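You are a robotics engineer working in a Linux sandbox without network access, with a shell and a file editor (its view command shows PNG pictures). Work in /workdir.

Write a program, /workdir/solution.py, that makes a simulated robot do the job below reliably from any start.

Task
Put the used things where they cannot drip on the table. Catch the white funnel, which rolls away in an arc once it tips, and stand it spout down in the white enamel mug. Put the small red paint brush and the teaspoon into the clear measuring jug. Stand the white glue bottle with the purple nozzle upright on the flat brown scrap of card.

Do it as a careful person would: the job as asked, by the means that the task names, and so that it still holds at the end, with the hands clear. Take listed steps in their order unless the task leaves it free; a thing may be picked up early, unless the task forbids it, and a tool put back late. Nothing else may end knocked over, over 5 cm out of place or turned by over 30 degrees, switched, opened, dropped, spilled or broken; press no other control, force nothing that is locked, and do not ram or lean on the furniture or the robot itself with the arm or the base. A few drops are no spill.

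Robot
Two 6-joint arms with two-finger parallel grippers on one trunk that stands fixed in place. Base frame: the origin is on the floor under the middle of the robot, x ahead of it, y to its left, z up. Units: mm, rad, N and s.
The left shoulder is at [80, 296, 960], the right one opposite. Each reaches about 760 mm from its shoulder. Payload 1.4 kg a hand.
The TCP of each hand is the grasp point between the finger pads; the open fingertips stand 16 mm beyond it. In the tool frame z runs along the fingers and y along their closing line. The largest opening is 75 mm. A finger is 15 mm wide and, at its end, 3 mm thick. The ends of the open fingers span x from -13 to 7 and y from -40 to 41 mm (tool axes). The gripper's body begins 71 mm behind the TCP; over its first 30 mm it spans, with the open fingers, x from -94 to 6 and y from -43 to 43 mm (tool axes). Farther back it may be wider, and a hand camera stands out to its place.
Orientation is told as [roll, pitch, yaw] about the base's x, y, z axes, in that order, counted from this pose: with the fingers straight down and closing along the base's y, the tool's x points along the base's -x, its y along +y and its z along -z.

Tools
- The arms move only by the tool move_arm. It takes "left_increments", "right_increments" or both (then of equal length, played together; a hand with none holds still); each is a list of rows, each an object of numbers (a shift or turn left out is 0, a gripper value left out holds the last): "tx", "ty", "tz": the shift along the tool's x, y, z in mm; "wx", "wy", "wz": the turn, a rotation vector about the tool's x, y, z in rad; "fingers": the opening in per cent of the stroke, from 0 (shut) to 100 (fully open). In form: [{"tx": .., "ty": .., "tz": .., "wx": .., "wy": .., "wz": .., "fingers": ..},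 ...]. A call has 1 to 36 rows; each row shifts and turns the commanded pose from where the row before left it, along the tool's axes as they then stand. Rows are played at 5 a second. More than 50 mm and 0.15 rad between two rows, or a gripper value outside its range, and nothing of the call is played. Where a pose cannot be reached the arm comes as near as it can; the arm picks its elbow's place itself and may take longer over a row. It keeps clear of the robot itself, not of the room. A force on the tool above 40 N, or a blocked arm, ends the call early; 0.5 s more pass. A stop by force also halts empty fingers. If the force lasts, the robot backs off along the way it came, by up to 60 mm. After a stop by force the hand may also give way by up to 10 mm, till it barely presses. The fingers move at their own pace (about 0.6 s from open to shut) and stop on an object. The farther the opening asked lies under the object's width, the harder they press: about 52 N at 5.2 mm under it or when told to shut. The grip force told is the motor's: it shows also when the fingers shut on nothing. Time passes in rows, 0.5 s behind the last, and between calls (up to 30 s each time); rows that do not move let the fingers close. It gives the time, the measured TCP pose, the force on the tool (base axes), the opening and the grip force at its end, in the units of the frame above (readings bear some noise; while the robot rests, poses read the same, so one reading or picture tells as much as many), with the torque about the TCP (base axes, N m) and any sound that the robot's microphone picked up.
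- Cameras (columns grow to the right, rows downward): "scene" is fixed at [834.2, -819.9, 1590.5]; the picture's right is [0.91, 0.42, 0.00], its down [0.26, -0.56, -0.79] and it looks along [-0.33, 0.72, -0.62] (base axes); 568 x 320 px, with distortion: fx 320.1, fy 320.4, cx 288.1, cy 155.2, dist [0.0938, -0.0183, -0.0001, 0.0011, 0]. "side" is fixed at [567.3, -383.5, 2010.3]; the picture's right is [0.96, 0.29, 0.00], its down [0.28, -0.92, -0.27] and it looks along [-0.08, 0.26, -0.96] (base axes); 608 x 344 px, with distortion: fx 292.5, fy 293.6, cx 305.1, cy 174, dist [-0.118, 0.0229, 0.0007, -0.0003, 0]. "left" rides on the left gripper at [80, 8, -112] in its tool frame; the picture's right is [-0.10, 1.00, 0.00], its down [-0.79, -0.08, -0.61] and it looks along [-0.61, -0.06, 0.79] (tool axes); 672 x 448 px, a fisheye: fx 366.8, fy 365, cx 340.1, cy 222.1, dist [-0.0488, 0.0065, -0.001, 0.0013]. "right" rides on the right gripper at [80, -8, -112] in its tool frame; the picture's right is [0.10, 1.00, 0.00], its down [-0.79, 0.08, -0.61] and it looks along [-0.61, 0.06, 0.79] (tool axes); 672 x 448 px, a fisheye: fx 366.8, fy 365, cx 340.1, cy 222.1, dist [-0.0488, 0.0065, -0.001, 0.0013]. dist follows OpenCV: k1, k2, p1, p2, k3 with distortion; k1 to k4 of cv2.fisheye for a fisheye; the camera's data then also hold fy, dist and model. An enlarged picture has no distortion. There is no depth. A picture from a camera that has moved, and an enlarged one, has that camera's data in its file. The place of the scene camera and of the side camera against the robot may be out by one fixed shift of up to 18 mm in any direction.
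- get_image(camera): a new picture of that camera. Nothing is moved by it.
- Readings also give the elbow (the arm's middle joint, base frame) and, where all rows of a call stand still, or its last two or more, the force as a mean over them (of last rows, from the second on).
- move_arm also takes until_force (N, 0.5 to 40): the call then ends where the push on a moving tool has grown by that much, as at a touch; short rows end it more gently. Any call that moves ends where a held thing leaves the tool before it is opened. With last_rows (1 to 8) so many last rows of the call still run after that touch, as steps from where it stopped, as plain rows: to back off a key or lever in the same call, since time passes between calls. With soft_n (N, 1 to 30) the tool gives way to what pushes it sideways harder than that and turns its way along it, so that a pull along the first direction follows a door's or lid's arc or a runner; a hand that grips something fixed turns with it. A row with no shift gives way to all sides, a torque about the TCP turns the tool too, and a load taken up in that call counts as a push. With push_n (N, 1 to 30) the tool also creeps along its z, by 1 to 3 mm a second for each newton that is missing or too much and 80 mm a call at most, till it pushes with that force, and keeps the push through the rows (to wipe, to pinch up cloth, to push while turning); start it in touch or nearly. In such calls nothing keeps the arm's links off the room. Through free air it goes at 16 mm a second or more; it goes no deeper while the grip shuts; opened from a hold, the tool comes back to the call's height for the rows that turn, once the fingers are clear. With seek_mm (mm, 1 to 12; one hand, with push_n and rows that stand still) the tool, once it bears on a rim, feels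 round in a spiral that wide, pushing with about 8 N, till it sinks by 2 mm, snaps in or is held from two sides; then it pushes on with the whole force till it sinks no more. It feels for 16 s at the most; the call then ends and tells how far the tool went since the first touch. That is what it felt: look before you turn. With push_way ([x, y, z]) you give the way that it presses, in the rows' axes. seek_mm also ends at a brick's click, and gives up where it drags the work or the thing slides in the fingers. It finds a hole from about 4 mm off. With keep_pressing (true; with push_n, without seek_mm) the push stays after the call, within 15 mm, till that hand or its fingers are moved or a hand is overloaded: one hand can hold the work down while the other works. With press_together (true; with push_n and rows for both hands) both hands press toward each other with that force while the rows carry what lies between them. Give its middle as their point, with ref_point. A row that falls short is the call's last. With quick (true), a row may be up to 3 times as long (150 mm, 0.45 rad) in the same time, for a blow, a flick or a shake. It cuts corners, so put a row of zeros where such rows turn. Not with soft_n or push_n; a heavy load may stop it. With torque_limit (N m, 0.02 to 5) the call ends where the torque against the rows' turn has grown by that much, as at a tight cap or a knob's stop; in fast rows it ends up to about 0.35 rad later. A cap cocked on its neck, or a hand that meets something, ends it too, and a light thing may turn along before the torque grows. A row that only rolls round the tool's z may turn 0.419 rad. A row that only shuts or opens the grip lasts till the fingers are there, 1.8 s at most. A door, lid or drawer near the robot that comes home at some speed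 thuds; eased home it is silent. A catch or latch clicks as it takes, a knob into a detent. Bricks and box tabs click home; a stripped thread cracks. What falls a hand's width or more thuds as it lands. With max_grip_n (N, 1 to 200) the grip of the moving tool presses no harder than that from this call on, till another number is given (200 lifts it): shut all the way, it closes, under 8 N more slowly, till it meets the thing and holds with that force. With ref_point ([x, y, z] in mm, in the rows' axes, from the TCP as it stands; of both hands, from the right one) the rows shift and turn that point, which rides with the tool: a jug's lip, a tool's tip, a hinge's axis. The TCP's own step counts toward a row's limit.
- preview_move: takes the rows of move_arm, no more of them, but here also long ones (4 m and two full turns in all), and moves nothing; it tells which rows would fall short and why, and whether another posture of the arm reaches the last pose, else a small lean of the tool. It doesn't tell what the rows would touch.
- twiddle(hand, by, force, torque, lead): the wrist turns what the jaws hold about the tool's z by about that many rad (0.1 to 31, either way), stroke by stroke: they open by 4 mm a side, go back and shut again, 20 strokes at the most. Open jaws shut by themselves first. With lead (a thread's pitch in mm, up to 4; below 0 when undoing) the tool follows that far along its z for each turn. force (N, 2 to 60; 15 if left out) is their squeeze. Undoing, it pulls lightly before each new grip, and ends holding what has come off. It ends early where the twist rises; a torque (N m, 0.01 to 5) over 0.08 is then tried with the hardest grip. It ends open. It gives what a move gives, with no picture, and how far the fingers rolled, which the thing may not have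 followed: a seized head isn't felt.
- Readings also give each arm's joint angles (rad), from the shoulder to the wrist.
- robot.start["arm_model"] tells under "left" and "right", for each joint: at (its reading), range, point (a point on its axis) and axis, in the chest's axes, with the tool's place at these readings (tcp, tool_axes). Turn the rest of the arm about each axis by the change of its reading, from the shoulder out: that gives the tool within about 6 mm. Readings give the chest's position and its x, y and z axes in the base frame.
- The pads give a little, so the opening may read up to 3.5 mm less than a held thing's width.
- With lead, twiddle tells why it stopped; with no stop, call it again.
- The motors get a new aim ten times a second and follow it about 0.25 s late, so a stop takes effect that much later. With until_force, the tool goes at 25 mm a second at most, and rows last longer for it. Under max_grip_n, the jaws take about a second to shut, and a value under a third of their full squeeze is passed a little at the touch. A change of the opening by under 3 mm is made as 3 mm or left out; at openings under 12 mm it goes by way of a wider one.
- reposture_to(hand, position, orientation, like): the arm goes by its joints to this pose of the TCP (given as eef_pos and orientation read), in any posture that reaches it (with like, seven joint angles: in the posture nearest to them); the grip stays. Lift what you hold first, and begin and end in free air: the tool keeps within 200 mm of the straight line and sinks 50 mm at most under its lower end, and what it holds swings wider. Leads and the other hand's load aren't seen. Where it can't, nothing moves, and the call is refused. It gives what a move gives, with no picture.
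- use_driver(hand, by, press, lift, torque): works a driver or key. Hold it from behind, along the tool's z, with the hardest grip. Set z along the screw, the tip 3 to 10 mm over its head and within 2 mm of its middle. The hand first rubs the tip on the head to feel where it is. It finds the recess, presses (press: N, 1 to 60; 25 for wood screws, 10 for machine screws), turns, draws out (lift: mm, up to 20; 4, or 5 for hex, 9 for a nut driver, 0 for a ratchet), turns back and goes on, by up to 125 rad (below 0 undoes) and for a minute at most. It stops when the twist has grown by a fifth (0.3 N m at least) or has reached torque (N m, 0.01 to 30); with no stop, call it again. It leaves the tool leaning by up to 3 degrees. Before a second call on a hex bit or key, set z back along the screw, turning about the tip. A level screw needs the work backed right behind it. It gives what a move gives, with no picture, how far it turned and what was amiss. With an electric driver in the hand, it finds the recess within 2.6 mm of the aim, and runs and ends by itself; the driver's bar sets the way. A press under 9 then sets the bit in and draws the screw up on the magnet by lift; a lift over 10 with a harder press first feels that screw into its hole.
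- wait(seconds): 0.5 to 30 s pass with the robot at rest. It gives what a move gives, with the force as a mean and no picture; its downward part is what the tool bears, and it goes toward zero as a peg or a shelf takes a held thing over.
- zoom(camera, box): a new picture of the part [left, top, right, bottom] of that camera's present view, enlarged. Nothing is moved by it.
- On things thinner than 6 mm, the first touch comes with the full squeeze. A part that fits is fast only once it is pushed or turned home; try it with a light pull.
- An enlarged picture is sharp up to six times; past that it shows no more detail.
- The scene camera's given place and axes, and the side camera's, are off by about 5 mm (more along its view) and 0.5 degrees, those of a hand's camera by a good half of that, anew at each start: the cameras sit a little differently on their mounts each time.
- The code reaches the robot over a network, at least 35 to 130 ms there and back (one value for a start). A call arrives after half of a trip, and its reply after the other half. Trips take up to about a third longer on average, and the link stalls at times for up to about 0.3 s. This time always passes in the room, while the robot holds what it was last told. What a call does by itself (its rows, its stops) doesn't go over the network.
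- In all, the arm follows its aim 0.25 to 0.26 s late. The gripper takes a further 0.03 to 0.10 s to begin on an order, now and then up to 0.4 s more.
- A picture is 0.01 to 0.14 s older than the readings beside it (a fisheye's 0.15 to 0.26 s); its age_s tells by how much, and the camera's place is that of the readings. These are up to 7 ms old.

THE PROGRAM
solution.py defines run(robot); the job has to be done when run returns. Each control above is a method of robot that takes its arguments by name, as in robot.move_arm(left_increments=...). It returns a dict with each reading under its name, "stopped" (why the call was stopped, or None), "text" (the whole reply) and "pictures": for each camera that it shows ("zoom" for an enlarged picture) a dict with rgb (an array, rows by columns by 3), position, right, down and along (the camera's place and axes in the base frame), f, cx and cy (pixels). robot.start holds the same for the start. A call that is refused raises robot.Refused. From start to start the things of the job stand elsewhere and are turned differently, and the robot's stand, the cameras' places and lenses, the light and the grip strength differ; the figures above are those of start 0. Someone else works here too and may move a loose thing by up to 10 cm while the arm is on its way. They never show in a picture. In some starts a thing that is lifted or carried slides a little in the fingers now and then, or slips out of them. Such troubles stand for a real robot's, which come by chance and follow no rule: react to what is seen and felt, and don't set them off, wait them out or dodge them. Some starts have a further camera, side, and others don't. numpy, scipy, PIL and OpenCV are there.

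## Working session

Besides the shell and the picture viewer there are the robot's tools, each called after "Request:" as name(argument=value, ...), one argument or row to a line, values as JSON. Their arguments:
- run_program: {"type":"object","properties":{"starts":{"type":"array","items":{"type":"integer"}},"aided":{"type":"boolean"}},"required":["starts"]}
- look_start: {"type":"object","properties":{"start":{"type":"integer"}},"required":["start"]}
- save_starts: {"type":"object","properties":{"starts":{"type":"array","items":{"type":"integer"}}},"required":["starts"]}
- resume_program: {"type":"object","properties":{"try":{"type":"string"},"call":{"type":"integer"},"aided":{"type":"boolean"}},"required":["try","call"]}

Start 0 reads:
t: 0.0
left_eef_pos: [299.0, 246.4, 884.9]
left_orientation: [0.005, -0.002, 0.002]
left_force: [-1.0, 0.4, 1.3]
left_ft_torque: [0.02, -0.02, 0.01]
left_grip_width: 75.0
left_grasp_force: 0.0
left_joint angles: [0.19, 0.133, 0.0, 2.072, 0.937, 1.576, 0.192]
left_elbow: [113.8, 289.9, 1222.0]
right_eef_pos: [306.8, -300.6, 884.7]
right_orientation: [0.007, -0.005, 0.002]
right_force: [-0.4, 0.0, -0.2]
right_ft_torque: [0.02, -0.01, 0.0]
right_grip_width: 75.0
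right_grasp_force: 0.0
right_joint angles: [-0.007, 0.138, 0.0, 2.065, 0.934, 1.564, -0.007]
right_elbow: [116.1, -299.9, 1221.1]
chest position: [-0.0, 0.0, 960.0]
chest axes: [[1.0, 0.0, 0.0], [0.0, 1.0, 0.0], [0.0, 0.0, 1.0]]
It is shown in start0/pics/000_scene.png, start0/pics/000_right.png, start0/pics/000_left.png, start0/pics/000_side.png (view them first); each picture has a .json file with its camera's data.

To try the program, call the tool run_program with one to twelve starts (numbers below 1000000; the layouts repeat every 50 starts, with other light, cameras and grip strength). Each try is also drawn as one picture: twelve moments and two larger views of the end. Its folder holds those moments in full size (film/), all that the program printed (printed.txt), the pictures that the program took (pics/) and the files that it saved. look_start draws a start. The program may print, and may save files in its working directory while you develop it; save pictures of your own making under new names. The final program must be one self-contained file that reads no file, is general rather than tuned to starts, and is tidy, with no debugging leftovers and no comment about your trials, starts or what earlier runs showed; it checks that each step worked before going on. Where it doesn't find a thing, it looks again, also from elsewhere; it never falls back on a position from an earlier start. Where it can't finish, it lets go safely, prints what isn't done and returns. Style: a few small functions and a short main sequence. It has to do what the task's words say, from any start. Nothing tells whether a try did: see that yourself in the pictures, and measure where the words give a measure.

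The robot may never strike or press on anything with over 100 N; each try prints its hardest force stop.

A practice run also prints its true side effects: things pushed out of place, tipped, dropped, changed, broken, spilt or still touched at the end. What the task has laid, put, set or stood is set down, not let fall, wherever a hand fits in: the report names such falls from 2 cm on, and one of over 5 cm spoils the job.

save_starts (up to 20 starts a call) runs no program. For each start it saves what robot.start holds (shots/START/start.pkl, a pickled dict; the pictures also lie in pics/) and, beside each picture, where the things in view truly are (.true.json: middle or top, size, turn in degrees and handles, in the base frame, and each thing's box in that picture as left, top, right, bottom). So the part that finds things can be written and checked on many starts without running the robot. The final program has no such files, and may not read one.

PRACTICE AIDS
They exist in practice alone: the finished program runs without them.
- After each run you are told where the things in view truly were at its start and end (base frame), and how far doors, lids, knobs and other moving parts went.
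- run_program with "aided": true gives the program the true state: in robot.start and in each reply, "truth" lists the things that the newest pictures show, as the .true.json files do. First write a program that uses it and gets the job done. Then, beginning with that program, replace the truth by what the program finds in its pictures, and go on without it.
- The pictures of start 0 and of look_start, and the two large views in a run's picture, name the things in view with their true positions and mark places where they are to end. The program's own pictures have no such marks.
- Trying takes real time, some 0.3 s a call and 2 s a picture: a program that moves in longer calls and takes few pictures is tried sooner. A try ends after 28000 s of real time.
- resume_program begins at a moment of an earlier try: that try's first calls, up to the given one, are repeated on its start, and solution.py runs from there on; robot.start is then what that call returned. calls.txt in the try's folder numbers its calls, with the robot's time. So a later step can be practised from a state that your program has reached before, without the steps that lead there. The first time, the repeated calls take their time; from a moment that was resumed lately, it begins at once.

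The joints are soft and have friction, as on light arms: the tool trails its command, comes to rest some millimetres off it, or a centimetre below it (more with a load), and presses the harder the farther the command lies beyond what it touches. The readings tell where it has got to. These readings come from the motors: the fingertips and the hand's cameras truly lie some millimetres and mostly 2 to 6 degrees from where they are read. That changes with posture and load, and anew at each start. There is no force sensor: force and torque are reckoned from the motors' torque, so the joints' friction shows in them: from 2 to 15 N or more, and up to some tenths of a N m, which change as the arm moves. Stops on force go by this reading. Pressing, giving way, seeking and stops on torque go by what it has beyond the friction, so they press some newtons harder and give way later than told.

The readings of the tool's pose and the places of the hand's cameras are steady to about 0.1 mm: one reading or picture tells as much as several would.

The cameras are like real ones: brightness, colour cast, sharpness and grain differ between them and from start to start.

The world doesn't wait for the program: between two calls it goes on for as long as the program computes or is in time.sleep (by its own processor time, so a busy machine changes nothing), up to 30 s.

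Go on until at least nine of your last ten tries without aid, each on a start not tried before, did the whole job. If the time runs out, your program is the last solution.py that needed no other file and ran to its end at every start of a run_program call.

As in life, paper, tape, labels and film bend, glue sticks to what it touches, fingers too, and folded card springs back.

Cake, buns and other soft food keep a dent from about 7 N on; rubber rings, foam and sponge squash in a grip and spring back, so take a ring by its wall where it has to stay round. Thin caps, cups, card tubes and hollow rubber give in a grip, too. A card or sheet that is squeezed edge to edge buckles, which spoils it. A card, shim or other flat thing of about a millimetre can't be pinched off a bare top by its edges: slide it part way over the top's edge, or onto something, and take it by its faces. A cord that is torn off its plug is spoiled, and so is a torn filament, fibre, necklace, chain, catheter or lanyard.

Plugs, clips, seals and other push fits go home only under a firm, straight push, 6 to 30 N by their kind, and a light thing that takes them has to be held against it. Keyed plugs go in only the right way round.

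```bash
cd /workdir; ls -laR . | head -50; cat start0/pics/*.json; nproc; free -g; python3 -c "import sys, numpy, scipy, cv2; print(sys.version, numpy.__version__, scipy.__version__, cv2.__version__)"
```

```text
.:
total 16
drwxr-xr-x  4 agent agent 4096 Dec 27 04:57 .
drwxr-xr-x 22 root  root  4096 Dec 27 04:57 ..
drwxr-xr-x  2 agent agent 4096 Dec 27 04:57 pics
drwxr-xr-x  3 agent agent 4096 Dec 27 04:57 start0

./pics:
total 8
drwxr-xr-x 2 agent agent 4096 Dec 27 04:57 .
drwxr-xr-x 4 agent agent 4096 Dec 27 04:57 ..

./start0:
total 12
drwxr-xr-x 3 agent agent 4096 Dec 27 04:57 .
drwxr-xr-x 4 agent agent 4096 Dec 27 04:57 ..
drwxr-xr-x 2 agent agent 4096 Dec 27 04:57 pics

./start0/pics:
total 1436
drwxr-xr-x 2 agent agent   4096 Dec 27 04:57 .
drwxr-xr-x 3 agent agent   4096 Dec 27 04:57 ..
-rw-r--r-- 1 agent agent    272 Jan  1  1970 000_left.json
-rw-r--r-- 1 agent agent 415909 Jan  1  1970 000_left.png
-rw-r--r-- 1 agent agent    272 Jan  1  1970 000_right.json
-rw-r--r-- 1 agent agent 443410 Jan  1  1970 000_right.png
-rw-r--r-- 1 agent agent    275 Jan  1  1970 000_scene.json
-rw-r--r-- 1 agent agent 253157 Jan  1  1970 000_scene.png
-rw-r--r-- 1 agent agent    273 Jan  1  1970 000_side.json
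-rw-r--r-- 1 agent agent 327417 Jan  1  1970 000_side.png
{"position": [219.8, 253.3, 995.5], "right": [0.0962, 0.9954, 0.0034], "down": [0.7866, -0.0782, 0.6125], "along": [0.6099, -0.0562, -0.7905], "f": 366.8, "cx": 340.1, "cy": 222.1, "fy": 365.0, "dist": [-0.0488, 0.0065, -0.001, 0.0013], "model": "fisheye", "age_s": 0.154}{"position": [226.3, -309.4, 994.9], "right": [-0.0981, 0.9952, 0.0054], "down": [0.7846, 0.0741, 0.6155], "along": [0.6122, 0.0647, -0.7881], "f": 366.8, "cx": 340.1, "cy": 222.1, "fy": 365.0, "dist": [-0.0488, 0.0065, -0.001, 0.0013], "model": "fisheye", "age_s": 0.158}{"position": [834.2, -819.9, 1590.5], "right": [0.9087, 0.4174, 0.0], "down": [0.2571, -0.5597, -0.7878], "along": [-0.3288, 0.7159, -0.6159], "f": 320.1, "cx": 288.1, "cy": 155.2, "fy": 320.4, "dist": [0.0938, -0.0183, -0.0001, 0.0011, 0], "model": "radial", "age_s": 0.082}{"position": [567.3, -383.5, 2010.3], "right": [0.9581, 0.2865, 0.0], "down": [0.2759, -0.9228, -0.269], "along": [-0.0771, 0.2578, -0.9631], "f": 292.5, "cx": 305.1, "cy": 174.0, "fy": 293.6, "dist": [-0.118, 0.0229, 0.0007, -0.0003, 0], "model": "radial", "age_s": 0.123}2
               total        used        free      shared  buff/cache   available
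Mem:               3           0           3           0           0           3
Swap:              0           0           0
3.13.15 (main, Aug  5 2026, 12:25:43) [GCC 15.3.0] 2.3.5 1.16.1 4.12.0
```

View /workdir/start0/pics/000_scene.png

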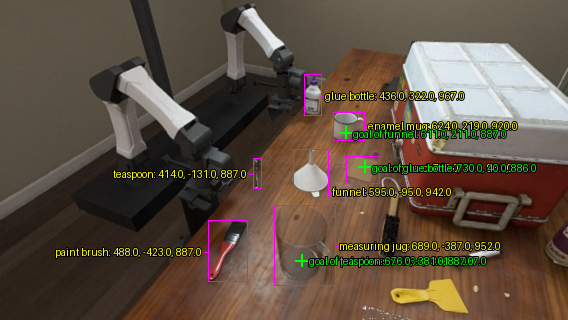

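View /workdir/start0/pics/000_side.png

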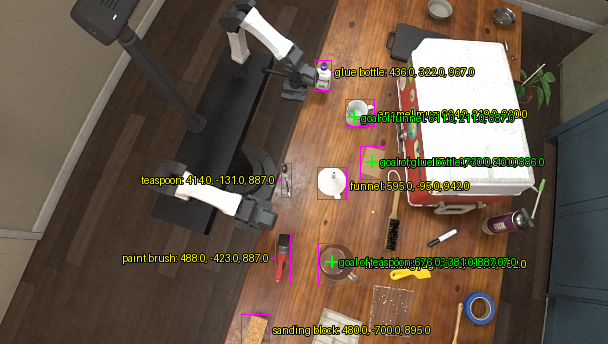

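View /workdir/start0/pics/000_left.png

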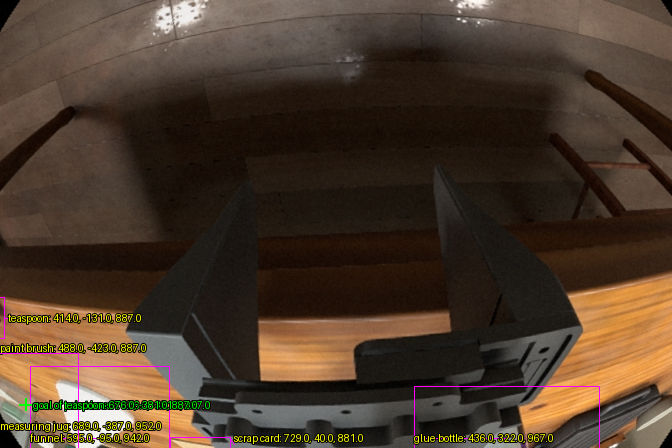

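View /workdir/start0/pics/000_right.png

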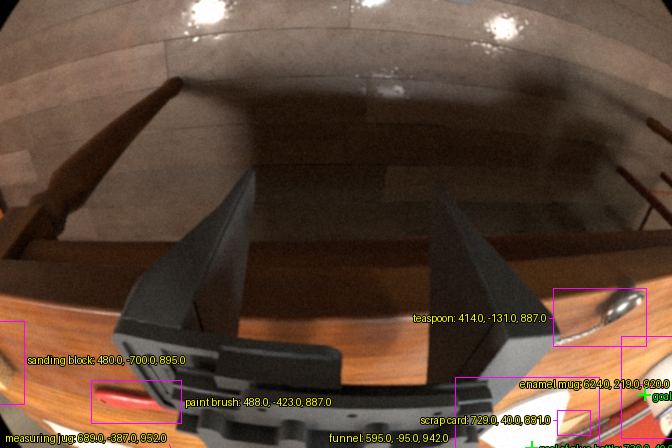

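Request:
save_starts(
  starts=[0,1,2,3,4,5,6,7,8,9,10,11,12,13,14,15,16,17,18,19],
)

```text
shots/0: start.pkl, pics/000_scene.true.json, pics/000_right.true.json, pics/000_left.true.json, pics/000_side.true.json
shots/1: start.pkl, pics/000_scene.true.json, pics/000_right.true.json, pics/000_left.true.json, pics/000_side.true.json
shots/2: start.pkl, pics/000_scene.true.json, pics/000_right.true.json, pics/000_left.true.json, pics/000_side.true.json
shots/3: start.pkl, pics/000_scene.true.json, pics/000_right.true.json, pics/000_left.true.json, pics/000_side.true.json
shots/4: start.pkl, pics/000_scene.true.json, pics/000_right.true.json, pics/000_left.true.json, pics/000_side.true.json
shots/5: start.pkl, pics/000_scene.true.json, pics/000_right.true.json, pics/000_left.true.json, pics/000_side.true.json
shots/6: start.pkl, pics/000_scene.true.json, pics/000_right.true.json, pics/000_left.true.json, pics/000_side.true.json
shots/7: start.pkl, pics/000_scene.true.json, pics/000_right.true.json, pics/000_left.true.json, pics/000_side.true.json
shots/8: start.pkl, pics/000_scene.true.json, pics/000_right.true.json, pics/000_left.true.json, pics/000_side.true.json
shots/9: start.pkl, pics/000_scene.true.json, pics/000_right.true.json, pics/000_left.true.json, pics/000_side.true.json
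shots/10: start.pkl, pics/000_scene.true.json, pics/000_right.true.json, pics/000_left.true.json, pics/000_side.true.json
shots/11: start.pkl, pics/000_scene.true.json, pics/000_right.true.json, pics/000_left.true.json, pics/000_side.true.json
shots/12: start.pkl, pics/000_scene.true.json, pics/000_right.true.json, pics/000_left.true.json, pics/000_side.true.json
shots/13: start.pkl, pics/000_scene.true.json, pics/000_right.true.json, pics/000_left.true.json, pics/000_side.true.json
shots/14: start.pkl, pics/000_scene.true.json, pics/000_right.true.json, pics/000_left.true.json, pics/000_side.true.json
shots/15: start.pkl, pics/000_scene.true.json, pics/000_right.true.json, pics/000_left.true.json, pics/000_side.true.json
shots/16: start.pkl, pics/000_scene.true.json, pics/000_right.true.json, pics/000_left.true.json, pics/000_side.true.json
shots/17: start.pkl, pics/000_scene.true.json, pics/000_right.true.json, pics/000_left.true.json, pics/000_side.true.json
shots/18: start.pkl, pics/000_scene.true.json, pics/000_right.true.json, pics/000_left.true.json, pics/000_side.true.json
shots/19: start.pkl, pics/000_scene.true.json, pics/000_right.true.json, pics/000_left.true.json, pics/000_side.true.json
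```

Request:
look_start(
  start=1,
)

```text
t: 0.0
left_eef_pos: [302.9, 302.6, 890.8]
left_orientation: [0.005, 0.011, 0.0]
left_force: [-0.3, 0.0, -1.2]
left_ft_torque: [0.04, -0.03, -0.01]
left_grip_width: 75.0
left_grasp_force: 0.1
left_joint angles: [-0.005, 0.131, 0.0, 2.051, 0.972, 1.576, -0.005]
left_elbow: [114.0, 300.0, 1221.8]
right_eef_pos: [304.4, -299.9, 884.5]
right_orientation: [0.007, 0.004, 0.0]
right_force: [0.3, -0.2, -0.9]
right_ft_torque: [0.01, -0.01, -0.01]
right_grip_width: 75.0
right_grasp_force: 0.1
right_joint angles: [-0.003, 0.138, 0.0, 2.066, 0.941, 1.564, -0.003]
right_elbow: [116.0, -299.9, 1221.1]
chest position: [-0.1, -0.0, 960.1]
chest axes: [[1.0, 0.0, 0.0], [0.0, 1.0, 0.0], [0.0, 0.0, 1.0]]
pictures: runs/002_start1/pics/000_scene.png, runs/002_start1/pics/000_right.png, runs/002_start1/pics/000_left.png, runs/002_start1/pics/000_side.png
```

Request:
save_starts(
  starts=[20,21,22,23,24,25,26,27,28,29,30,31,32,33,34,35,36,37,38,39],
)

```text
shots/20: start.pkl, pics/000_scene.true.json, pics/000_right.true.json, pics/000_left.true.json, pics/000_side.true.json
shots/21: start.pkl, pics/000_scene.true.json, pics/000_right.true.json, pics/000_left.true.json, pics/000_side.true.json
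shots/22: start.pkl, pics/000_scene.true.json, pics/000_right.true.json, pics/000_left.true.json, pics/000_side.true.json
shots/23: start.pkl, pics/000_scene.true.json, pics/000_right.true.json, pics/000_left.true.json, pics/000_side.true.json
shots/24: start.pkl, pics/000_scene.true.json, pics/000_right.true.json, pics/000_left.true.json, pics/000_side.true.json
shots/25: start.pkl, pics/000_scene.true.json, pics/000_right.true.json, pics/000_left.true.json, pics/000_side.true.json
shots/26: start.pkl, pics/000_scene.true.json, pics/000_right.true.json, pics/000_left.true.json, pics/000_side.true.json
shots/27: start.pkl, pics/000_scene.true.json, pics/000_right.true.json, pics/000_left.true.json, pics/000_side.true.json
shots/28: start.pkl, pics/000_scene.true.json, pics/000_right.true.json, pics/000_left.true.json, pics/000_side.true.json
shots/29: start.pkl, pics/000_scene.true.json, pics/000_right.true.json, pics/000_left.true.json, pics/000_side.true.json
shots/30: start.pkl, pics/000_scene.true.json, pics/000_right.true.json, pics/000_left.true.json, pics/000_side.true.json
shots/31: start.pkl, pics/000_scene.true.json, pics/000_right.true.json, pics/000_left.true.json, pics/000_side.true.json
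shots/32: start.pkl, pics/000_scene.true.json, pics/000_right.true.json, pics/000_left.true.json, pics/000_side.true.json
shots/33: start.pkl, pics/000_scene.true.json, pics/000_right.true.json, pics/000_left.true.json, pics/000_side.true.json
shots/34: start.pkl, pics/000_scene.true.json, pics/000_right.true.json, pics/000_left.true.json, pics/000_side.true.json
shots/35: start.pkl, pics/000_scene.true.json, pics/000_right.true.json, pics/000_left.true.json, pics/000_side.true.json
shots/36: start.pkl, pics/000_scene.true.json, pics/000_right.true.json, pics/000_left.true.json, pics/000_side.true.json
shots/37: start.pkl, pics/000_scene.true.json, pics/000_right.true.json, pics/000_left.true.json, pics/000_side.true.json
shots/38: start.pkl, pics/000_scene.true.json, pics/000_right.true.json, pics/000_left.true.json, pics/000_side.true.json
shots/39: start.pkl, pics/000_scene.true.json, pics/000_right.true.json, pics/000_left.true.json, pics/000_side.true.json
```

```bash
cd /workdir; ls shots/0 shots/0/pics; cat shots/0/pics/000_scene.true.json; echo; cat shots/0/pics/000_side.true.json; echo; python3 -c "
import pickle
d=pickle.load(open('shots/0/start.pkl','rb'))
for k,v in d.items():
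    if k=='pictures':
        for c,p in v.items():
            print(c,{a:(b.shape if a=='rgb' else b) for a,b in p.items()})
    else: print(k,repr(v))
"
```

```text
shots/0:
pics
start.pkl

shots/0/pics:
000_left.json
000_left.png
000_left.true.json
000_right.json
000_right.png
000_right.true.json
000_scene.json
000_scene.png
000_scene.true.json
000_side.json
000_side.png
000_side.true.json
{"time_s": 0.0, "things": [{"name": "funnel", "centre": [595.0, -95.0, 942.0], "size": [135.0, 115.0, 125.0], "yaw": -54.0, "tilt": 0, "foot_top_z": [880.0, 1005.0], "box": [293, 149, 328, 197]}, {"name": "enamel mug", "centre": [624.0, 219.0, 920.0], "size": [118.0, 86.0, 80.0], "yaw": 32.0, "tilt": 0, "foot_top_z": [880.0, 960.0], "handles": [[672.0, 249.0, 931.0]], "box": [333, 112, 364, 140]}, {"name": "paint brush", "centre": [488.0, -423.0, 887.0], "size": [176.0, 41.0, 13.0], "yaw": 99.0, "tilt": 0, "foot_top_z": [880.0, 893.0], "handles": [[496.0, -474.0, 886.0]], "box": [208, 220, 247, 281]}, {"name": "measuring jug", "centre": [689.0, -387.0, 952.0], "size": [173.0, 120.0, 145.0], "yaw": -26.0, "tilt": 0, "foot_top_z": [880.0, 1025.0], "handles": [[761.0, -423.0, 960.0]], "box": [274, 205, 335, 285]}, {"name": "teaspoon", "centre": [414.0, -131.0, 887.0], "size": [140.0, 29.0, 14.0], "yaw": 118.0, "tilt": 0, "foot_top_z": [880.0, 894.0], "handles": [[423.0, -148.0, 887.0]], "box": [253, 158, 261, 188]}, {"name": "glue bottle", "centre": [436.0, 322.0, 967.0], "size": [66.0, 42.0, 175.0], "yaw": -177.0, "tilt": 0, "foot_top_z": [880.0, 1055.0], "box": [304, 74, 321, 115]}, {"name": "scrap card", "centre": [729.0, 40.0, 881.0], "size": [120.0, 80.0, 3.0], "yaw": -90.0, "tilt": 0, "foot_top_z": [880.0, 883.0], "box": [346, 156, 379, 183]}, {"name": "sanding block", "centre":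 [480.0, -700.0, 895.0], "size": [110.0, 62.0, 30.0], "yaw": -90.0, "tilt": 0, "foot_top_z": [880.0, 910.0]}]}
{"time_s": 0.0, "things": [{"name": "funnel", "centre": [595.0, -95.0, 942.0], "size": [135.0, 115.0, 125.0], "yaw": -54.0, "tilt": 0, "foot_top_z": [880.0, 1005.0], "box": [317, 167, 346, 199]}, {"name": "enamel mug", "centre": [624.0, 219.0, 920.0], "size": [118.0, 86.0, 80.0], "yaw": 32.0, "tilt": 0, "foot_top_z": [880.0, 960.0], "handles": [[672.0, 249.0, 931.0]], "box": [345, 99, 374, 126]}, {"name": "paint brush", "centre": [488.0, -423.0, 887.0], "size": [176.0, 41.0, 13.0], "yaw": 99.0, "tilt": 0, "foot_top_z": [880.0, 893.0], "handles": [[496.0, -474.0, 886.0]], "box": [275, 233, 290, 283]}, {"name": "measuring jug", "centre": [689.0, -387.0, 952.0], "size": [173.0, 120.0, 145.0], "yaw": -26.0, "tilt": 0, "foot_top_z": [880.0, 1025.0], "handles": [[761.0, -423.0, 960.0]], "box": [318, 243, 361, 285]}, {"name": "teaspoon", "centre": [414.0, -131.0, 887.0], "size": [140.0, 29.0, 14.0], "yaw": 118.0, "tilt": 0, "foot_top_z": [880.0, 894.0], "handles": [[423.0, -148.0, 887.0]], "box": [281, 163, 291, 197]}, {"name": "glue bottle", "centre": [436.0, 322.0, 967.0], "size": [66.0, 42.0, 175.0], "yaw": -177.0, "tilt": 0, "foot_top_z": [880.0, 1055.0], "box": [315, 60, 331, 90]}, {"name": "scrap card", "centre": [729.0, 40.0, 881.0], "size": [120.0, 80.0, 3.0], "yaw": -90.0, "tilt": 0, "foot_top_z": [880.0, 883.0], "box": [360, 146, 385, 179]}, {"name": "sanding block", "centre": [480.0, -700.0, 895.0], "size": [110.0, 62.0, 30.0], "yaw": -90.0, "tilt": 0, "foot_top_z": [880.0, 910.0], "box": [241, 314, 269, 352]}]}
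stopped None
text 't: 0.0\nleft_eef_pos: [299.0, 246.4, 884.9]\nleft_orientation: [0.005, -0.002, 0.002]\nleft_force: [-1.0, 0.4, 1.3]\nleft_ft_torque: [0.02, -0.02, 0.01]\nleft_grip_width: 75.0\nleft_grasp_force: 0.0\nleft_joint angles: [0.19, 0.133, 0.0, 2.072, 0.937, 1.576, 0.192]\nleft_elbow: [113.8, 289.9, 1222.0]\nright_eef_pos: [306.8, -300.6, 884.7]\nright_orientation: [0.007, -0.005, 0.002]\nright_force: [-0.4, 0.0, -0.2]\nright_ft_torque: [0.02, -0.01, 0.0]\nright_grip_width: 75.0\nright_grasp_force: 0.0\nright_joint angles: [-0.007, 0.138, 0.0, 2.065, 0.934, 1.564, -0.007]\nright_elbow: [116.1, -299.9, 1221.1]\nchest position: [-0.0, 0.0, 960.0]\nchest axes: [[1.0, 0.0, 0.0], [0.0, 1.0, 0.0], [0.0, 0.0, 1.0]]'
t 0.0
left_eef_pos [299.0, 246.4, 884.9]
left_orientation [0.005, -0.002, 0.002]
left_force [-1.0, 0.4, 1.3]
left_ft_torque [0.02, -0.02, 0.01]
left_grip_width 75.0
left_grasp_force 0.0
left_joint angles [0.19, 0.133, 0.0, 2.072, 0.937, 1.576, 0.192]
left_elbow [113.8, 289.9, 1222.0]
right_eef_pos [306.8, -300.6, 884.7]
right_orientation [0.007, -0.005, 0.002]
right_force [-0.4, 0.0, -0.2]
right_ft_torque [0.02, -0.01, 0.0]
right_grip_width 75.0
right_grasp_force 0.0
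right_joint angles [-0.007, 0.138, 0.0, 2.065, 0.934, 1.564, -0.007]
right_elbow [116.1, -299.9, 1221.1]
chest position [-0.0, 0.0, 960.0]
chest axes [[1.0, 0.0, 0.0], [0.0, 1.0, 0.0], [0.0, 0.0, 1.0]]
scene {'position': array([ 834.2, -819.9, 1590.5]), 'right': array([0.9087, 0.4174, 0.    ]), 'down': array([ 0.2571, -0.5597, -0.7878]), 'along': array([-0.3288,  0.7159, -0.6159]), 'f': 320.1, 'cx': 288.1, 'cy': 155.2, 'fy': 320.4, 'dist': array([ 0.0938, -0.0183, -0.0001,  0.0011,  0.    ]), 'model': 'radial', 'age_s': 0.082, 'rgb': (320, 568, 3)}
right {'position': array([ 226.3, -309.4,  994.9]), 'right': array([-0.0981,  0.9952,  0.0054]), 'down': array([0.7846, 0.0741, 0.6155]), 'along': array([ 0.6122,  0.0647, -0.7881]), 'f': 366.8, 'cx': 340.1, 'cy': 222.1, 'fy': 365.0, 'dist': array([-0.0488,  0.0065, -0.001 ,  0.0013]), 'model': 'fisheye', 'age_s': 0.158, 'rgb': (448, 672, 3)}
left {'position': array([219.8, 253.3, 995.5]), 'right': array([0.0962, 0.9954, 0.0034]), 'down': array([ 0.7866, -0.0782,  0.6125]), 'along': array([ 0.6099, -0.0562, -0.7905]), 'f': 366.8, 'cx': 340.1, 'cy': 222.1, 'fy': 365.0, 'dist': array([-0.0488,  0.0065, -0.001 ,  0.0013]), 'model': 'fisheye', 'age_s': 0.154, 'rgb': (448, 672, 3)}
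side {'position': array([ 567.3, -383.5, 2010.3]), 'right': array([0.9581, 0.2865, 0.    ]), 'down': array([ 0.2759, -0.9228, -0.269 ]), 'along': array([-0.0771,  0.2578, -0.9631]), 'f': 292.5, 'cx': 305.1, 'cy': 174.0, 'fy': 293.6, 'dist': array([-0.118 ,  0.0229,  0.0007, -0.0003,  0.    ]), 'model': 'radial', 'age_s': 0.123, 'rgb': (344, 608, 3)}
arm_model {'left': {'at': [0.19024, 0.13177, 0.0, 2.07118, 0.93777, 1.57638, 0.19181], 'range': [[-2.58309, 3.01942], [-1.53589, 2.05949], [0.0, 0.0], [0.03491, 3.05433], [-1.53589, 1.53589], [0.03491, 3.10669], [-2.05949, 2.05949]], 'point': [[60.0, 300.0, -40.9], [79.6, 296.2, 0.0], [79.6, 296.2, 0.0], [113.7, 289.6, 261.7], [342.6, 245.6, 165.4], [381.5, 238.1, 91.4], [342.7, 245.8, 56.1]], 'axis': [[0.0, 0.0, -1.0], [0.189, 0.982, 0.0], [0.0, 0.0, 0.0], [0.189, 0.982, 0.0], [0.189, 0.982, 0.0], [0.982, -0.189, 0.0008], [-0.0018, -0.0053, 1.0]], 'slides': [False, False, False, False, False, False, False], 'tcp': [299.0, 246.4, -75.0], 'tool_axes': [[-1.0, -0.0017, -0.0018], [-0.0017, 1.0, 0.0053], [0.0018, 0.0053, -1.0]]}, 'right': {'at': [-0.00611, 0.1384, 0.0, 2.06472, 0.93375, 1.56294, -0.00733], 'range': [[-2.58309, 3.01942], [-1.53589, 2.05949], [0.0, 0.0], [0.03491, 3.05433], [-1.53589, 1.53589], [0.03491, 3.10669], [-2.05949, 2.05949]], 'point': [[60.0, -300.0, -40.9], [80.0, -300.1, 0.0], [80.0, -300.1, 0.0], [116.4, -300.3, 261.5], [349.5, -301.8, 165.1], [389.4, -302.0, 91.3], [350.0, -301.5, 55.8]], 'axis': [[0.0, 0.0, 1.0], [0.0062, 1.0, 0.0], [0.0, 0.0, 0.0], [0.0062, 1.0, 0.0], [0.0062, 1.0, 0.0], [-1.0, 0.0062, -0.0048], [0.0049, 0.0078, -1.0]], 'slides': [False, False, False, False, False, False, False], 'tcp': [306.7, -300.6, -75.4], 'tool_axes': [[-1.0, -0.0012, -0.0049], [-0.0012, 1.0, 0.0078], [0.0049,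 0.0078, -1.0]]}}
```

Request:
save_starts(
  starts=[40,41,42,43,44,45,46,47,48,49],
)

```text
shots/40: start.pkl, pics/000_scene.true.json, pics/000_right.true.json, pics/000_left.true.json, pics/000_side.true.json
shots/41: start.pkl, pics/000_scene.true.json, pics/000_right.true.json, pics/000_left.true.json, pics/000_side.true.json
shots/42: start.pkl, pics/000_scene.true.json, pics/000_right.true.json, pics/000_left.true.json, pics/000_side.true.json
shots/43: start.pkl, pics/000_scene.true.json, pics/000_right.true.json, pics/000_left.true.json, pics/000_side.true.json
shots/44: start.pkl, pics/000_scene.true.json, pics/000_right.true.json, pics/000_left.true.json, pics/000_side.true.json
shots/45: start.pkl, pics/000_scene.true.json, pics/000_right.true.json, pics/000_left.true.json, pics/000_side.true.json
shots/46: start.pkl, pics/000_scene.true.json, pics/000_right.true.json, pics/000_left.true.json, pics/000_side.true.json
shots/47: start.pkl, pics/000_scene.true.json, pics/000_right.true.json, pics/000_left.true.json, pics/000_side.true.json
shots/48: start.pkl, pics/000_scene.true.json, pics/000_right.true.json, pics/000_left.true.json, pics/000_side.true.json
shots/49: start.pkl, pics/000_scene.true.json, pics/000_right.true.json, pics/000_left.true.json, pics/000_side.true.json
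```

```bash
cd /workdir; mkdir -p dev; cat > dev/summ.py <<'E'
import pickle, json, os, glob, numpy as np
for s in range(50):
    if not os.path.exists(f'shots/{s}'): continue
    d=pickle.load(open(f'shots/{s}/start.pkl','rb'))
    th={}
    for f in glob.glob(f'shots/{s}/pics/*.true.json'):
        for t in json.load(open(f))['things']: th[t['name']]=t
    print(s, list(d['pictures']), 'L',d['left_eef_pos'],'R',d['right_eef_pos'],'chest',d['chest position'])
    print('   ', '; '.join(f"{n[:6]} {[int(x) for x in t['centre']]} y{int(t['yaw'])} t{t['tilt']}" for n,t in sorted(th.items())))
E
python3 dev/summ.py
```

```text
0 ['scene', 'right', 'left', 'side'] L [299.0, 246.4, 884.9] R [306.8, -300.6, 884.7] chest [-0.0, 0.0, 960.0]
    enamel [624, 219, 920] y32 t0; funnel [595, -95, 942] y-54 t0; glue b [436, 322, 967] y-177 t0; measur [689, -387, 952] y-26 t0; paint  [488, -423, 887] y99 t0; sandin [480, -700, 895] y-90 t0; scrap  [729, 40, 881] y-90 t0; teaspo [414, -131, 887] y118 t0
1 ['scene', 'right', 'left', 'side'] L [302.9, 302.6, 890.8] R [304.4, -299.9, 884.5] chest [-0.1, -0.0, 960.1]
    enamel [538, 203, 920] y-17 t0; funnel [592, -31, 942] y-2 t0; glue b [494, 313, 967] y-120 t0; measur [647, -275, 952] y-158 t0; paint  [426, -382, 887] y-75 t0; sandin [480, -600, 895] y-90 t0; scrap  [729, 140, 881] y-90 t0; teaspo [481, 38, 887] y85 t0
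2 ['scene', 'right', 'left', 'side'] L [307.0, 300.3, 885.0] R [306.1, -299.9, 884.1] chest [-0.0, -0.1, 960.1]
    enamel [620, 360, 920] y-123 t0; funnel [576, 155, 942] y42 t0; glue b [491, 332, 967] y-26 t0; measur [712, -221, 952] y140 t0; paint  [454, -297, 887] y56 t0; sandin [480, -600, 895] y-90 t0; scrap  [729, 140, 881] y-90 t0; teaspo [580, -37, 887] y21 t0
3 ['scene', 'right', 'left', 'side'] L [293.4, 378.9, 884.8] R [306.0, -302.3, 884.2] chest [-0.3, 0.1, 960.0]
    enamel [583, 368, 920] y-29 t0; funnel [395, 51, 942] y80 t0; glue b [415, 269, 967] y175 t0; measur [629, -285, 952] y118 t0; paint  [394, -413, 887] y-63 t0; sandin [430, -600, 895] y-90 t0; scrap  [679, 140, 881] y-90 t0; teaspo [516, -125, 887] y-25 t0
4 ['scene', 'right', 'left', 'side'] L [306.0, 302.8, 885.1] R [306.1, -302.1, 884.3] chest [0.1, 0.0, 960.0]
    enamel [629, 325, 920] y43 t0; funnel [591, -31, 942] y19 t0; glue b [472, 314, 967] y179 t0; measur [640, -401, 952] y45 t0; paint  [480, -440, 887] y-78 t0; sandin [480, -700, 895] y-90 t0; scrap  [729, 40, 881] y-90 t0; teaspo [429, -305, 887] y-2 t1
5 ['scene', 'right', 'left', 'side'] L [292.1, 378.0, 884.8] R [307.1, -302.1, 884.3] chest [0.0, -0.0, 960.1]
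    enamel [402, 225, 920] y180 t0; funnel [561, -112, 942] y-82 t0; glue b [500, 336, 967] y69 t0; measur [590, -413, 952] y-16 t0; paint  [418, -468, 887] y-97 t0; sandin [430, -650, 895] y-90 t0; scrap  [679, 90, 881] y-90 t0; teaspo [403, -59, 887] y-47 t0
6 ['scene', 'right', 'left', 'side'] L [294.1, 376.3, 885.0] R [305.4, -300.4, 884.1] chest [0.0, 0.1, 959.8]
    enamel [553, 288, 920] y-96 t0; funnel [569, 92, 942] y43 t0; glue b [436, 263, 967] y-29 t0; measur [617, -338, 952] y80 t0; paint  [470, -371, 887] y-74 t0; sandin [480, -600, 895] y-90 t0; scrap  [729, 140, 881] y-90 t0; teaspo [557, -121, 887] y-59 t0
7 ['scene', 'right', 'left', 'side'] L [301.3, 246.0, 885.5] R [306.0, -299.4, 884.4] chest [0.1, -0.0, 960.2]
    enamel [597, 279, 920] y155 t0; funnel [601, -27, 942] y3 t0; glue b [424, 316, 967] y-33 t0; measur [589, -234, 952] y160 t0; paint  [475, -468, 887] y-9 t0; sandin [480, -650, 895] y-90 t0; scrap  [729, 90, 881] y-90 t0; teaspo [422, -29, 887] y-99 t0
8 ['scene', 'right', 'left', 'side'] L [236.7, 463.1, 1034.6] R [302.7, -299.1, 884.6] chest [-0.1, -0.0, 959.9]
    enamel [529, 273, 920] y52 t0; funnel [397, 50, 942] y103 t0; glue b [376, 327, 967] y118 t0; measur [568, -413, 952] y-179 t0; paint  [394, -438, 887] y-126 t0; sandin [430, -650, 895] y-90 t0; scrap  [679, 90, 881] y-90 t0; teaspo [515, -121, 887] y1 t0
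9 ['scene', 'right', 'left', 'side'] L [306.6, 298.4, 884.6] R [299.3, -244.1, 884.3] chest [-0.0, 0.1, 960.2]
    enamel [580, 258, 920] y85 t0; funnel [570, 71, 942] y9 t0; glue b [408, 179, 967] y110 t0; measur [506, -362, 952] y-5 t0; paint  [447, -193, 887] y-94 t0; sandin [480, -600, 895] y-90 t0; scrap  [729, 140, 881] y-90 t0; teaspo [575, -123, 887] y-110 t0
10 ['scene', 'right', 'left', 'side'] L [306.8, 299.7, 885.1] R [305.5, -298.8, 884.4] chest [0.1, 0.1, 960.0]
    enamel [613, 222, 920] y18 t0; funnel [486, 3, 942] y49 t0; glue b [475, 204, 967] y129 t0; measur [694, -340, 952] y-176 t0; paint  [454, -468, 887] y-108 t0; sandin [480, -700, 895] y-90 t0; scrap  [729, 40, 881] y-90 t0; teaspo [479, -172, 887] y-171 t0
11 ['scene', 'right', 'left', 'side'] L [306.7, 302.2, 884.9] R [307.3, -300.5, 884.4] chest [-0.2, 0.1, 960.0]
    enamel [587, 210, 920] y65 t0; funnel [587, 40, 942] y94 t0; glue b [477, 230, 967] y-62 t0; measur [599, -303, 952] y-147 t0; paint  [432, -305, 887] y100 t0; sandin [480, -650, 895] y-90 t0; scrap  [729, 90, 881] y-90 t0; teaspo [551, -71, 887] y-8 t0
12 ['scene', 'right', 'left', 'side'] L [293.3, 378.2, 884.6] R [307.1, -302.3, 884.3] chest [0.1, 0.1, 960.0]Traceback (most recent call last):
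  File "/workdir/dev/summ.py", line 9, in <module>
    print('   ', '; '.join(f"{n[:6]} {[int(x) for x in t['centre']]} y{int(t['yaw'])} t{t['tilt']}" for n,t in sorted(th.items())))
                 ~~~~~~~~~^^^^^^^^^^^^^^^^^^^^^^^^^^^^^^^^^^^^^^^^^^^^^^^^^^^^^^^^^^^^^^^^^^^^^^^^^^^^^^^^^^^^^^^^^^^^^^^^^^^^^^^^
  File "/workdir/dev/summ.py", line 9, in <genexpr>
    print('   ', '; '.join(f"{n[:6]} {[int(x) for x in t['centre']]} y{int(t['yaw'])} t{t['tilt']}" for n,t in sorted(th.items())))
                                                                           ~^^^^^^^
KeyError: 'yaw'
```

```bash
cd /workdir; cat > dev/summ.py <<'E'
import pickle, json, os, glob, numpy as np
allt={}
for s in range(50):
    d=pickle.load(open(f'shots/{s}/start.pkl','rb'))
    th={}
    for f in glob.glob(f'shots/{s}/pics/*.true.json'):
        for t in json.load(open(f))['things']:
            if 'yaw' in t or t['name'] not in th: th[t['name']]=t
    if s>=12:
      print(s, len(d['pictures']), 'L',[int(x) for x in d['left_eef_pos']],'R',[int(x) for x in d['right_eef_pos']], '; '.join(f"{n[:3]} {[int(x) for x in t.get('centre',[])]} {t.get('yaw')}" for n,t in sorted(th.items()) if n!='sanding block'))
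    for n,t in th.items():
        allt.setdefault(n,[]).append(t)
        if 'yaw' not in t: print(t)
for n,l in allt.items():
    c=np.array([t['centre'] for t in l if 'centre' in t]); z=np.array([t['size'] for t in l if 'size' in t])
    print(n,len(l),c.min(0),c.max(0),z.min(0),z.max(0))
E
python3 dev/summ.py
```

```text
12 4 L [293, 378, 884] R [307, -302, 884] cot [711, -500, 881] None; ena [433, 241, 920] -140.0; fun [527, -12, 942] -12.0; glu [364, 489, 967] 90.0; mea [652, -269, 952] -91.0; pai [531, -194, 887] 107.0; scr [679, 190, 881] -90.0; tea [376, -20, 887] -107.0
{'name': 'cotton rag', 'centre': [711.0, -500.0, 881.0], 'corners': [[787.0, -410.0, 883.0], [640.0, -400.0, 881.0], [627.0, -587.0, 882.0], [777.0, -592.0, 888.0]], 'top_z': 888.0, 'own_corners': [[640.0, -400.0, 881.0], [627.0, -587.0, 882.0], [777.0, -592.0, 888.0], [787.0, -410.0, 883.0]], 'lies_open': 0.95, 'box': [285, 297, 334, 349]}
13 4 L [293, 375, 884] R [307, -300, 884] ena [573, 238, 920] 19.0; fun [576, 73, 942] -169.0; glu [414, 223, 967] -15.0; mea [677, -280, 952] 138.0; pai [442, -291, 887] 44.0; scr [729, 90, 881] -90.0; tea [539, -92, 887] -60.0
14 4 L [306, 302, 885] R [307, -300, 884] ena [638, 316, 920] 71.0; fun [593, -55, 942] -4.0; glu [502, 238, 967] -177.0; mea [671, -320, 952] 143.0; pai [439, -358, 887] -99.0; scr [729, 40, 881] -90.0; tea [431, -66, 887] -171.0
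15 4 L [292, 377, 884] R [306, -302, 884] ena [583, 327, 920] 162.0; fun [501, 87, 942] 13.0; glu [369, 270, 967] 97.0; mea [650, -258, 952] -134.0; pai [400, -402, 887] -86.0; scr [679, 90, 881] -90.0; tea [460, -110, 887] -33.0
16 4 L [305, 299, 884] R [305, -300, 884] ena [650, 387, 920] 0.0; fun [510, 236, 942] 107.0; glu [497, 384, 967] 129.0; mea [689, -108, 952] -150.0; pai [497, -240, 887] 95.0; scr [729, 240, 881] -90.0; tea [444, -56, 887] -20.0
17 4 L [301, 243, 883] R [302, -299, 884] ena [600, 209, 920] 1.0; fun [555, -49, 942] 91.0; glu [430, 332, 967] -62.0; mea [709, -276, 952] -93.0; pai [445, -242, 887] 147.0; scr [729, 90, 881] -90.0; tea [414, -58, 887] 76.0
18 4 L [306, 299, 884] R [304, -302, 884] ena [642, 400, 920] 13.0; fun [564, 118, 942] 3.0; glu [429, 251, 967] 76.0; mea [629, -246, 952] 60.0; pai [450, -319, 887] 54.0; scr [729, 140, 881] -90.0; tea [426, -98, 887] 114.0
19 4 L [305, 299, 885] R [303, -299, 884] ena [570, 210, 920] -32.0; fun [520, 55, 942] 2.0; glu [473, 380, 967] 98.0; mea [698, -246, 952] 93.0; pai [463, -411, 887] -89.0; scr [729, 90, 881] -90.0; tea [565, -150, 887] 68.0
20 4 L [308, 300, 884] R [306, -302, 884] ena [573, 349, 920] -40.0; fun [601, 56, 942] 54.0; glu [443, 389, 967] -129.0; mea [682, -201, 952] 20.0; pai [449, -314, 887] 65.0; scr [729, 190, 881] -90.0; tea [454, 67, 887] -112.0
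21 4 L [304, 300, 884] R [302, -301, 884] ena [628, 320, 920] 36.0; fun [602, 54, 942] -81.0; glu [470, 151, 967] 136.0; mea [663, -241, 952] 25.0; pai [446, -417, 887] -102.0; scr [729, 90, 881] -90.0; tea [583, -74, 887] -172.0
22 4 L [305, 300, 887] R [308, -298, 884] ena [625, 317, 920] 149.0; fun [596, 83, 942] -30.0; glu [487, 213, 967] -26.0; mea [713, -337, 952] 119.0; pai [451, -278, 887] 126.0; scr [729, 40, 881] -90.0; tea [455, -95, 887] 51.0
23 4 L [306, 300, 885] R [306, -300, 884] ena [608, 300, 920] -97.0; fun [575, -95, 942] -103.0; glu [476, 222, 967] 70.0; mea [676, -268, 952] -178.0; pai [442, -420, 887] -66.0; scr [729, 90, 881] -90.0; tea [481, -233, 887] 173.0
24 4 L [292, 378, 888] R [312, -300, 887] ena [559, 310, 920] -58.0; fun [534, 40, 942] -115.0; glu [352, 255, 967] 104.0; mea [527, -372, 952] 175.0; pai [427, -250, 887] -3.0; scr [679, 90, 881] -90.0; tea [399, -81, 887] 103.0
25 4 L [302, 297, 888] R [306, -301, 884] cot [711, -500, 881] None; ena [562, 295, 920] -22.0; fun [563, 21, 942] -143.0; glu [407, 441, 967] -27.0; mea [574, -224, 952] -20.0; pai [382, -282, 887] 92.0; scr [679, 190, 881] -90.0; tea [431, 39, 887] 95.0
{'name': 'cotton rag', 'centre': [711.0, -500.0, 881.0], 'corners': [[787.0, -410.0, 883.0], [640.0, -400.0, 881.0], [627.0, -587.0, 882.0], [777.0, -592.0, 888.0]], 'top_z': 888.0, 'own_corners': [[640.0, -400.0, 881.0], [627.0, -587.0, 882.0], [777.0, -592.0, 888.0], [787.0, -410.0, 883.0]], 'lies_open': 0.95, 'box': [484, 147, 554, 215]}
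26 4 L [291, 377, 885] R [306, -298, 884] ena [535, 295, 920] 94.0; fun [530, 140, 942] 90.0; glu [395, 237, 967] 89.0; mea [559, -182, 952] 0.0; pai [399, -259, 887] 98.0; scr [679, 190, 881] -90.0; tea [526, 31, 887] 171.0
27 4 L [306, 299, 885] R [306, -300, 884] ena [540, 168, 920] -36.0; fun [559, -40, 942] 64.0; glu [418, 59, 967] -6.0; mea [634, -416, 952] 51.0; pai [417, -532, 887] -108.0; scr [729, -60, 881] -90.0; tea [565, -237, 887] -24.0
28 4 L [291, 378, 878] R [306, -300, 884] ena [601, 147, 920] -63.0; fun [580, -10, 942] 90.0; glu [430, 256, 967] -100.0; mea [652, -448, 952] -33.0; pai [401, -505, 887] -90.0; scr [729, 40, 881] -90.0; tea [503, -139, 887] -154.0
29 4 L [302, 302, 888] R [308, -300, 884] ena [549, 406, 920] -136.0; fun [470, 93, 942] 154.0; glu [461, 233, 967] -132.0; mea [726, -316, 952] 49.0; pai [424, -257, 887] -79.0; scr [729, 140, 881] -90.0; tea [500, -62, 887] -144.0
30 4 L [292, 377, 886] R [306, -298, 885] ena [529, 282, 920] 109.0; fun [550, 81, 942] 68.0; glu [401, 229, 967] -162.0; mea [658, -225, 952] -69.0; pai [413, -246, 887] 0.0; scr [679, 140, 881] -90.0; tea [395, -43, 887] -111.0
31 4 L [293, 376, 884] R [307, -299, 884] ena [606, 273, 920] 173.0; fun [546, 56, 942] 145.0; glu [415, 304, 967] 108.0; mea [688, -428, 952] -103.0; pai [451, -465, 887] 56.0; scr [729, 40, 881] -90.0; tea [498, -204, 887] -71.0
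32 4 L [306, 300, 884] R [307, -298, 884] ena [538, 302, 920] -18.0; fun [546, 131, 942] -110.0; glu [504, 432, 967] -120.0; mea [566, -287, 952] 104.0; pai [379, -257, 887] 91.0; scr [679, 190, 881] -90.0; tea [455, 9, 887] -6.0
33 4 L [299, 243, 885] R [303, -302, 884] ena [570, 307, 920] -158.0; fun [558, -81, 942] 164.0; glu [424, 312, 967] 160.0; mea [588, -315, 952] 126.0; pai [371, -464, 887] 76.0; scr [679, 90, 881] -90.0; tea [359, -107, 887] 77.0
34 4 L [303, 300, 885] R [307, -301, 884] ena [593, 319, 920] -168.0; fun [591, 16, 942] 97.0; glu [454, 170, 967] -104.0; mea [641, -178, 952] -105.0; pai [428, -361, 887] -61.0; scr [729, 140, 881] -90.0; tea [432, -17, 887] 179.0
35 4 L [299, 244, 884] R [308, -300, 885] ena [617, 254, 920] -9.0; fun [598, 52, 942] -76.0; glu [457, 291, 967] 63.0; mea [719, -314, 952] -51.0; pai [457, -357, 887] 79.0; scr [729, 140, 881] -90.0; tea [411, -26, 887] 115.0
36 4 L [306, 302, 884] R [306, -300, 884] ena [570, 367, 920] 38.0; fun [614, -24, 942] -88.0; glu [434, 221, 967] -22.0; mea [626, -334, 952] 119.0; pai [469, -328, 887] 73.0; scr [729, 90, 881] -90.0; tea [481, -1, 887] 85.0
37 4 L [305, 299, 885] R [307, -302, 884] ena [620, 282, 920] -104.0; fun [585, 114, 942] -62.0; glu [512, 319, 967] 71.0; mea [682, -376, 952] 3.0; pai [460, -334, 887] -43.0; scr [729, 140, 881] -90.0; tea [533, -78, 887] -133.0
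38 4 L [305, 300, 885] R [307, -300, 884] ena [567, 325, 920] -2.0; fun [576, 60, 942] -137.0; glu [451, 462, 967] -129.0; mea [705, -151, 952] 89.0; pai [431, -246, 887] -66.0; scr [729, 190, 881] -90.0; tea [437, -72, 887] -73.0
39 4 L [304, 301, 884] R [306, -300, 884] ena [510, 192, 920] -5.0; fun [629, -148, 942] 112.0; glu [494, 282, 967] 11.0; mea [650, -354, 952] 3.0; pai [434, -452, 887] -52.0; scr [729, 40, 881] -90.0; tea [497, -145, 887] 84.0
40 4 L [306, 300, 884] R [303, -299, 884] ena [519, 230, 920] 130.0; fun [429, 61, 942] -167.0; glu [380, 170, 967] 10.0; mea [666, -287, 952] 84.0; pai [379, -446, 887] -55.0; scr [679, 90, 881] -90.0; tea [448, -146, 887] 15.0
41 4 L [307, 300, 884] R [306, -298, 884] ena [635, 372, 920] -132.0; fun [602, 156, 942] -153.0; glu [432, 238, 967] 91.0; mea [682, -351, 952] -168.0; pai [440, -249, 887] -105.0; scr [729, 140, 881] -90.0; tea [597, -50, 887] -144.0
42 4 L [236, 462, 1034] R [303, -299, 884] ena [574, 206, 920] 74.0; fun [574, 51, 942] -12.0; glu [411, 308, 967] 136.0; mea [715, -397, 952] -127.0; pai [440, -459, 887] -38.0; scr [729, 40, 881] -90.0; tea [511, -176, 887] -30.0
43 4 L [306, 300, 884] R [305, -300, 884] ena [599, 295, 920] -123.0; fun [509, 56, 942] 37.0; glu [474, 344, 967] -15.0; mea [671, -333, 952] -94.0; pai [486, -394, 887] 38.0; scr [729, 90, 881] -90.0; tea [494, -59, 887] 0.0
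44 4 L [306, 299, 885] R [306, -302, 884] ena [621, 258, 920] -178.0; fun [569, -155, 942] -1.0; glu [433, 141, 967] 15.0; mea [529, -444, 952] 91.0; pai [412, -384, 887] -99.0; scr [729, 40, 881] -90.0; tea [408, -163, 887] 71.0
45 4 L [303, 300, 888] R [306, -297, 884] ena [590, 396, 920] -52.0; fun [540, 2, 942] 173.0; glu [399, 191, 967] 69.0; mea [633, -250, 952] -14.0; pai [434, -350, 887] -82.0; scr [679, 140, 881] -90.0; tea [391, 33, 887] 131.0
46 4 L [306, 301, 885] R [306, -301, 884] ena [478, 292, 920] 101.0; fun [553, -18, 942] -97.0; glu [464, 444, 967] 38.0; mea [646, -238, 952] 79.0; pai [453, -351, 887] -93.0; scr [729, 140, 881] -90.0; tea [437, -193, 887] 11.0
47 4 L [306, 298, 884] R [306, -302, 884] ena [626, 390, 920] -117.0; fun [593, 1, 942] -78.0; glu [465, 239, 967] 2.0; mea [680, -279, 952] 148.0; pai [407, -388, 887] 96.0; scr [729, 140, 881] -90.0; tea [433, -132, 887] -152.0
48 4 L [306, 300, 885] R [306, -300, 884] ena [596, 289, 920] 179.0; fun [491, 127, 942] -146.0; glu [484, 316, 967] 170.0; mea [618, -276, 952] -140.0; pai [407, -257, 887] 160.0; scr [679, 90, 881] -90.0; tea [420, -140, 887] -141.0
49 4 L [305, 302, 884] R [306, -299, 884] ena [633, 249, 920] -24.0; fun [551, 37, 942] -35.0; glu [407, 155, 967] -15.0; mea [733, -430, 952] -79.0; pai [480, -455, 887] -118.0; scr [729, 40, 881] -90.0; tea [581, -189, 887] -42.0
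funnel 50 [ 395. -155.  942.] [629. 236. 942.] [135. 115. 125.] [135. 115. 125.]
enamel mug 50 [402. 147. 920.] [650. 406. 920.] [118.  86.  80.] [118.  86.  80.]
paint brush 50 [ 371. -532.  887.] [ 531. -193.  887.] [176.  41.  13.] [176.  41.  13.]
measuring jug 50 [ 506. -448.  952.] [ 733. -108.  952.] [173. 120. 145.] [173. 120. 145.]
teaspoon 50 [ 359. -305.  887.] [597.  67. 887.] [140.  29.  14.] [140.  29.  14.]
glue bottle 50 [352.  59. 967.] [512. 489. 967.] [ 66.  42. 175.] [ 66.  42. 175.]
scrap card 50 [679. -60. 881.] [729. 240. 881.] [120.  80.   3.] [120.  80.   3.]
sanding block 49 [ 430. -700.  895.] [ 480. -500.  895.] [110.  62.  30.] [110.  62.  30.]Traceback (most recent call last):
  File "/workdir/dev/summ.py", line 16, in <module>
    print(n,len(l),c.min(0),c.max(0),z.min(0),z.max(0))
                                     ~~~~~^^^
    return umr_minimum(a, axis, None, out, keepdims, initial, where)
ValueError: zero-size array to reduction operation minimum which has no identity
```

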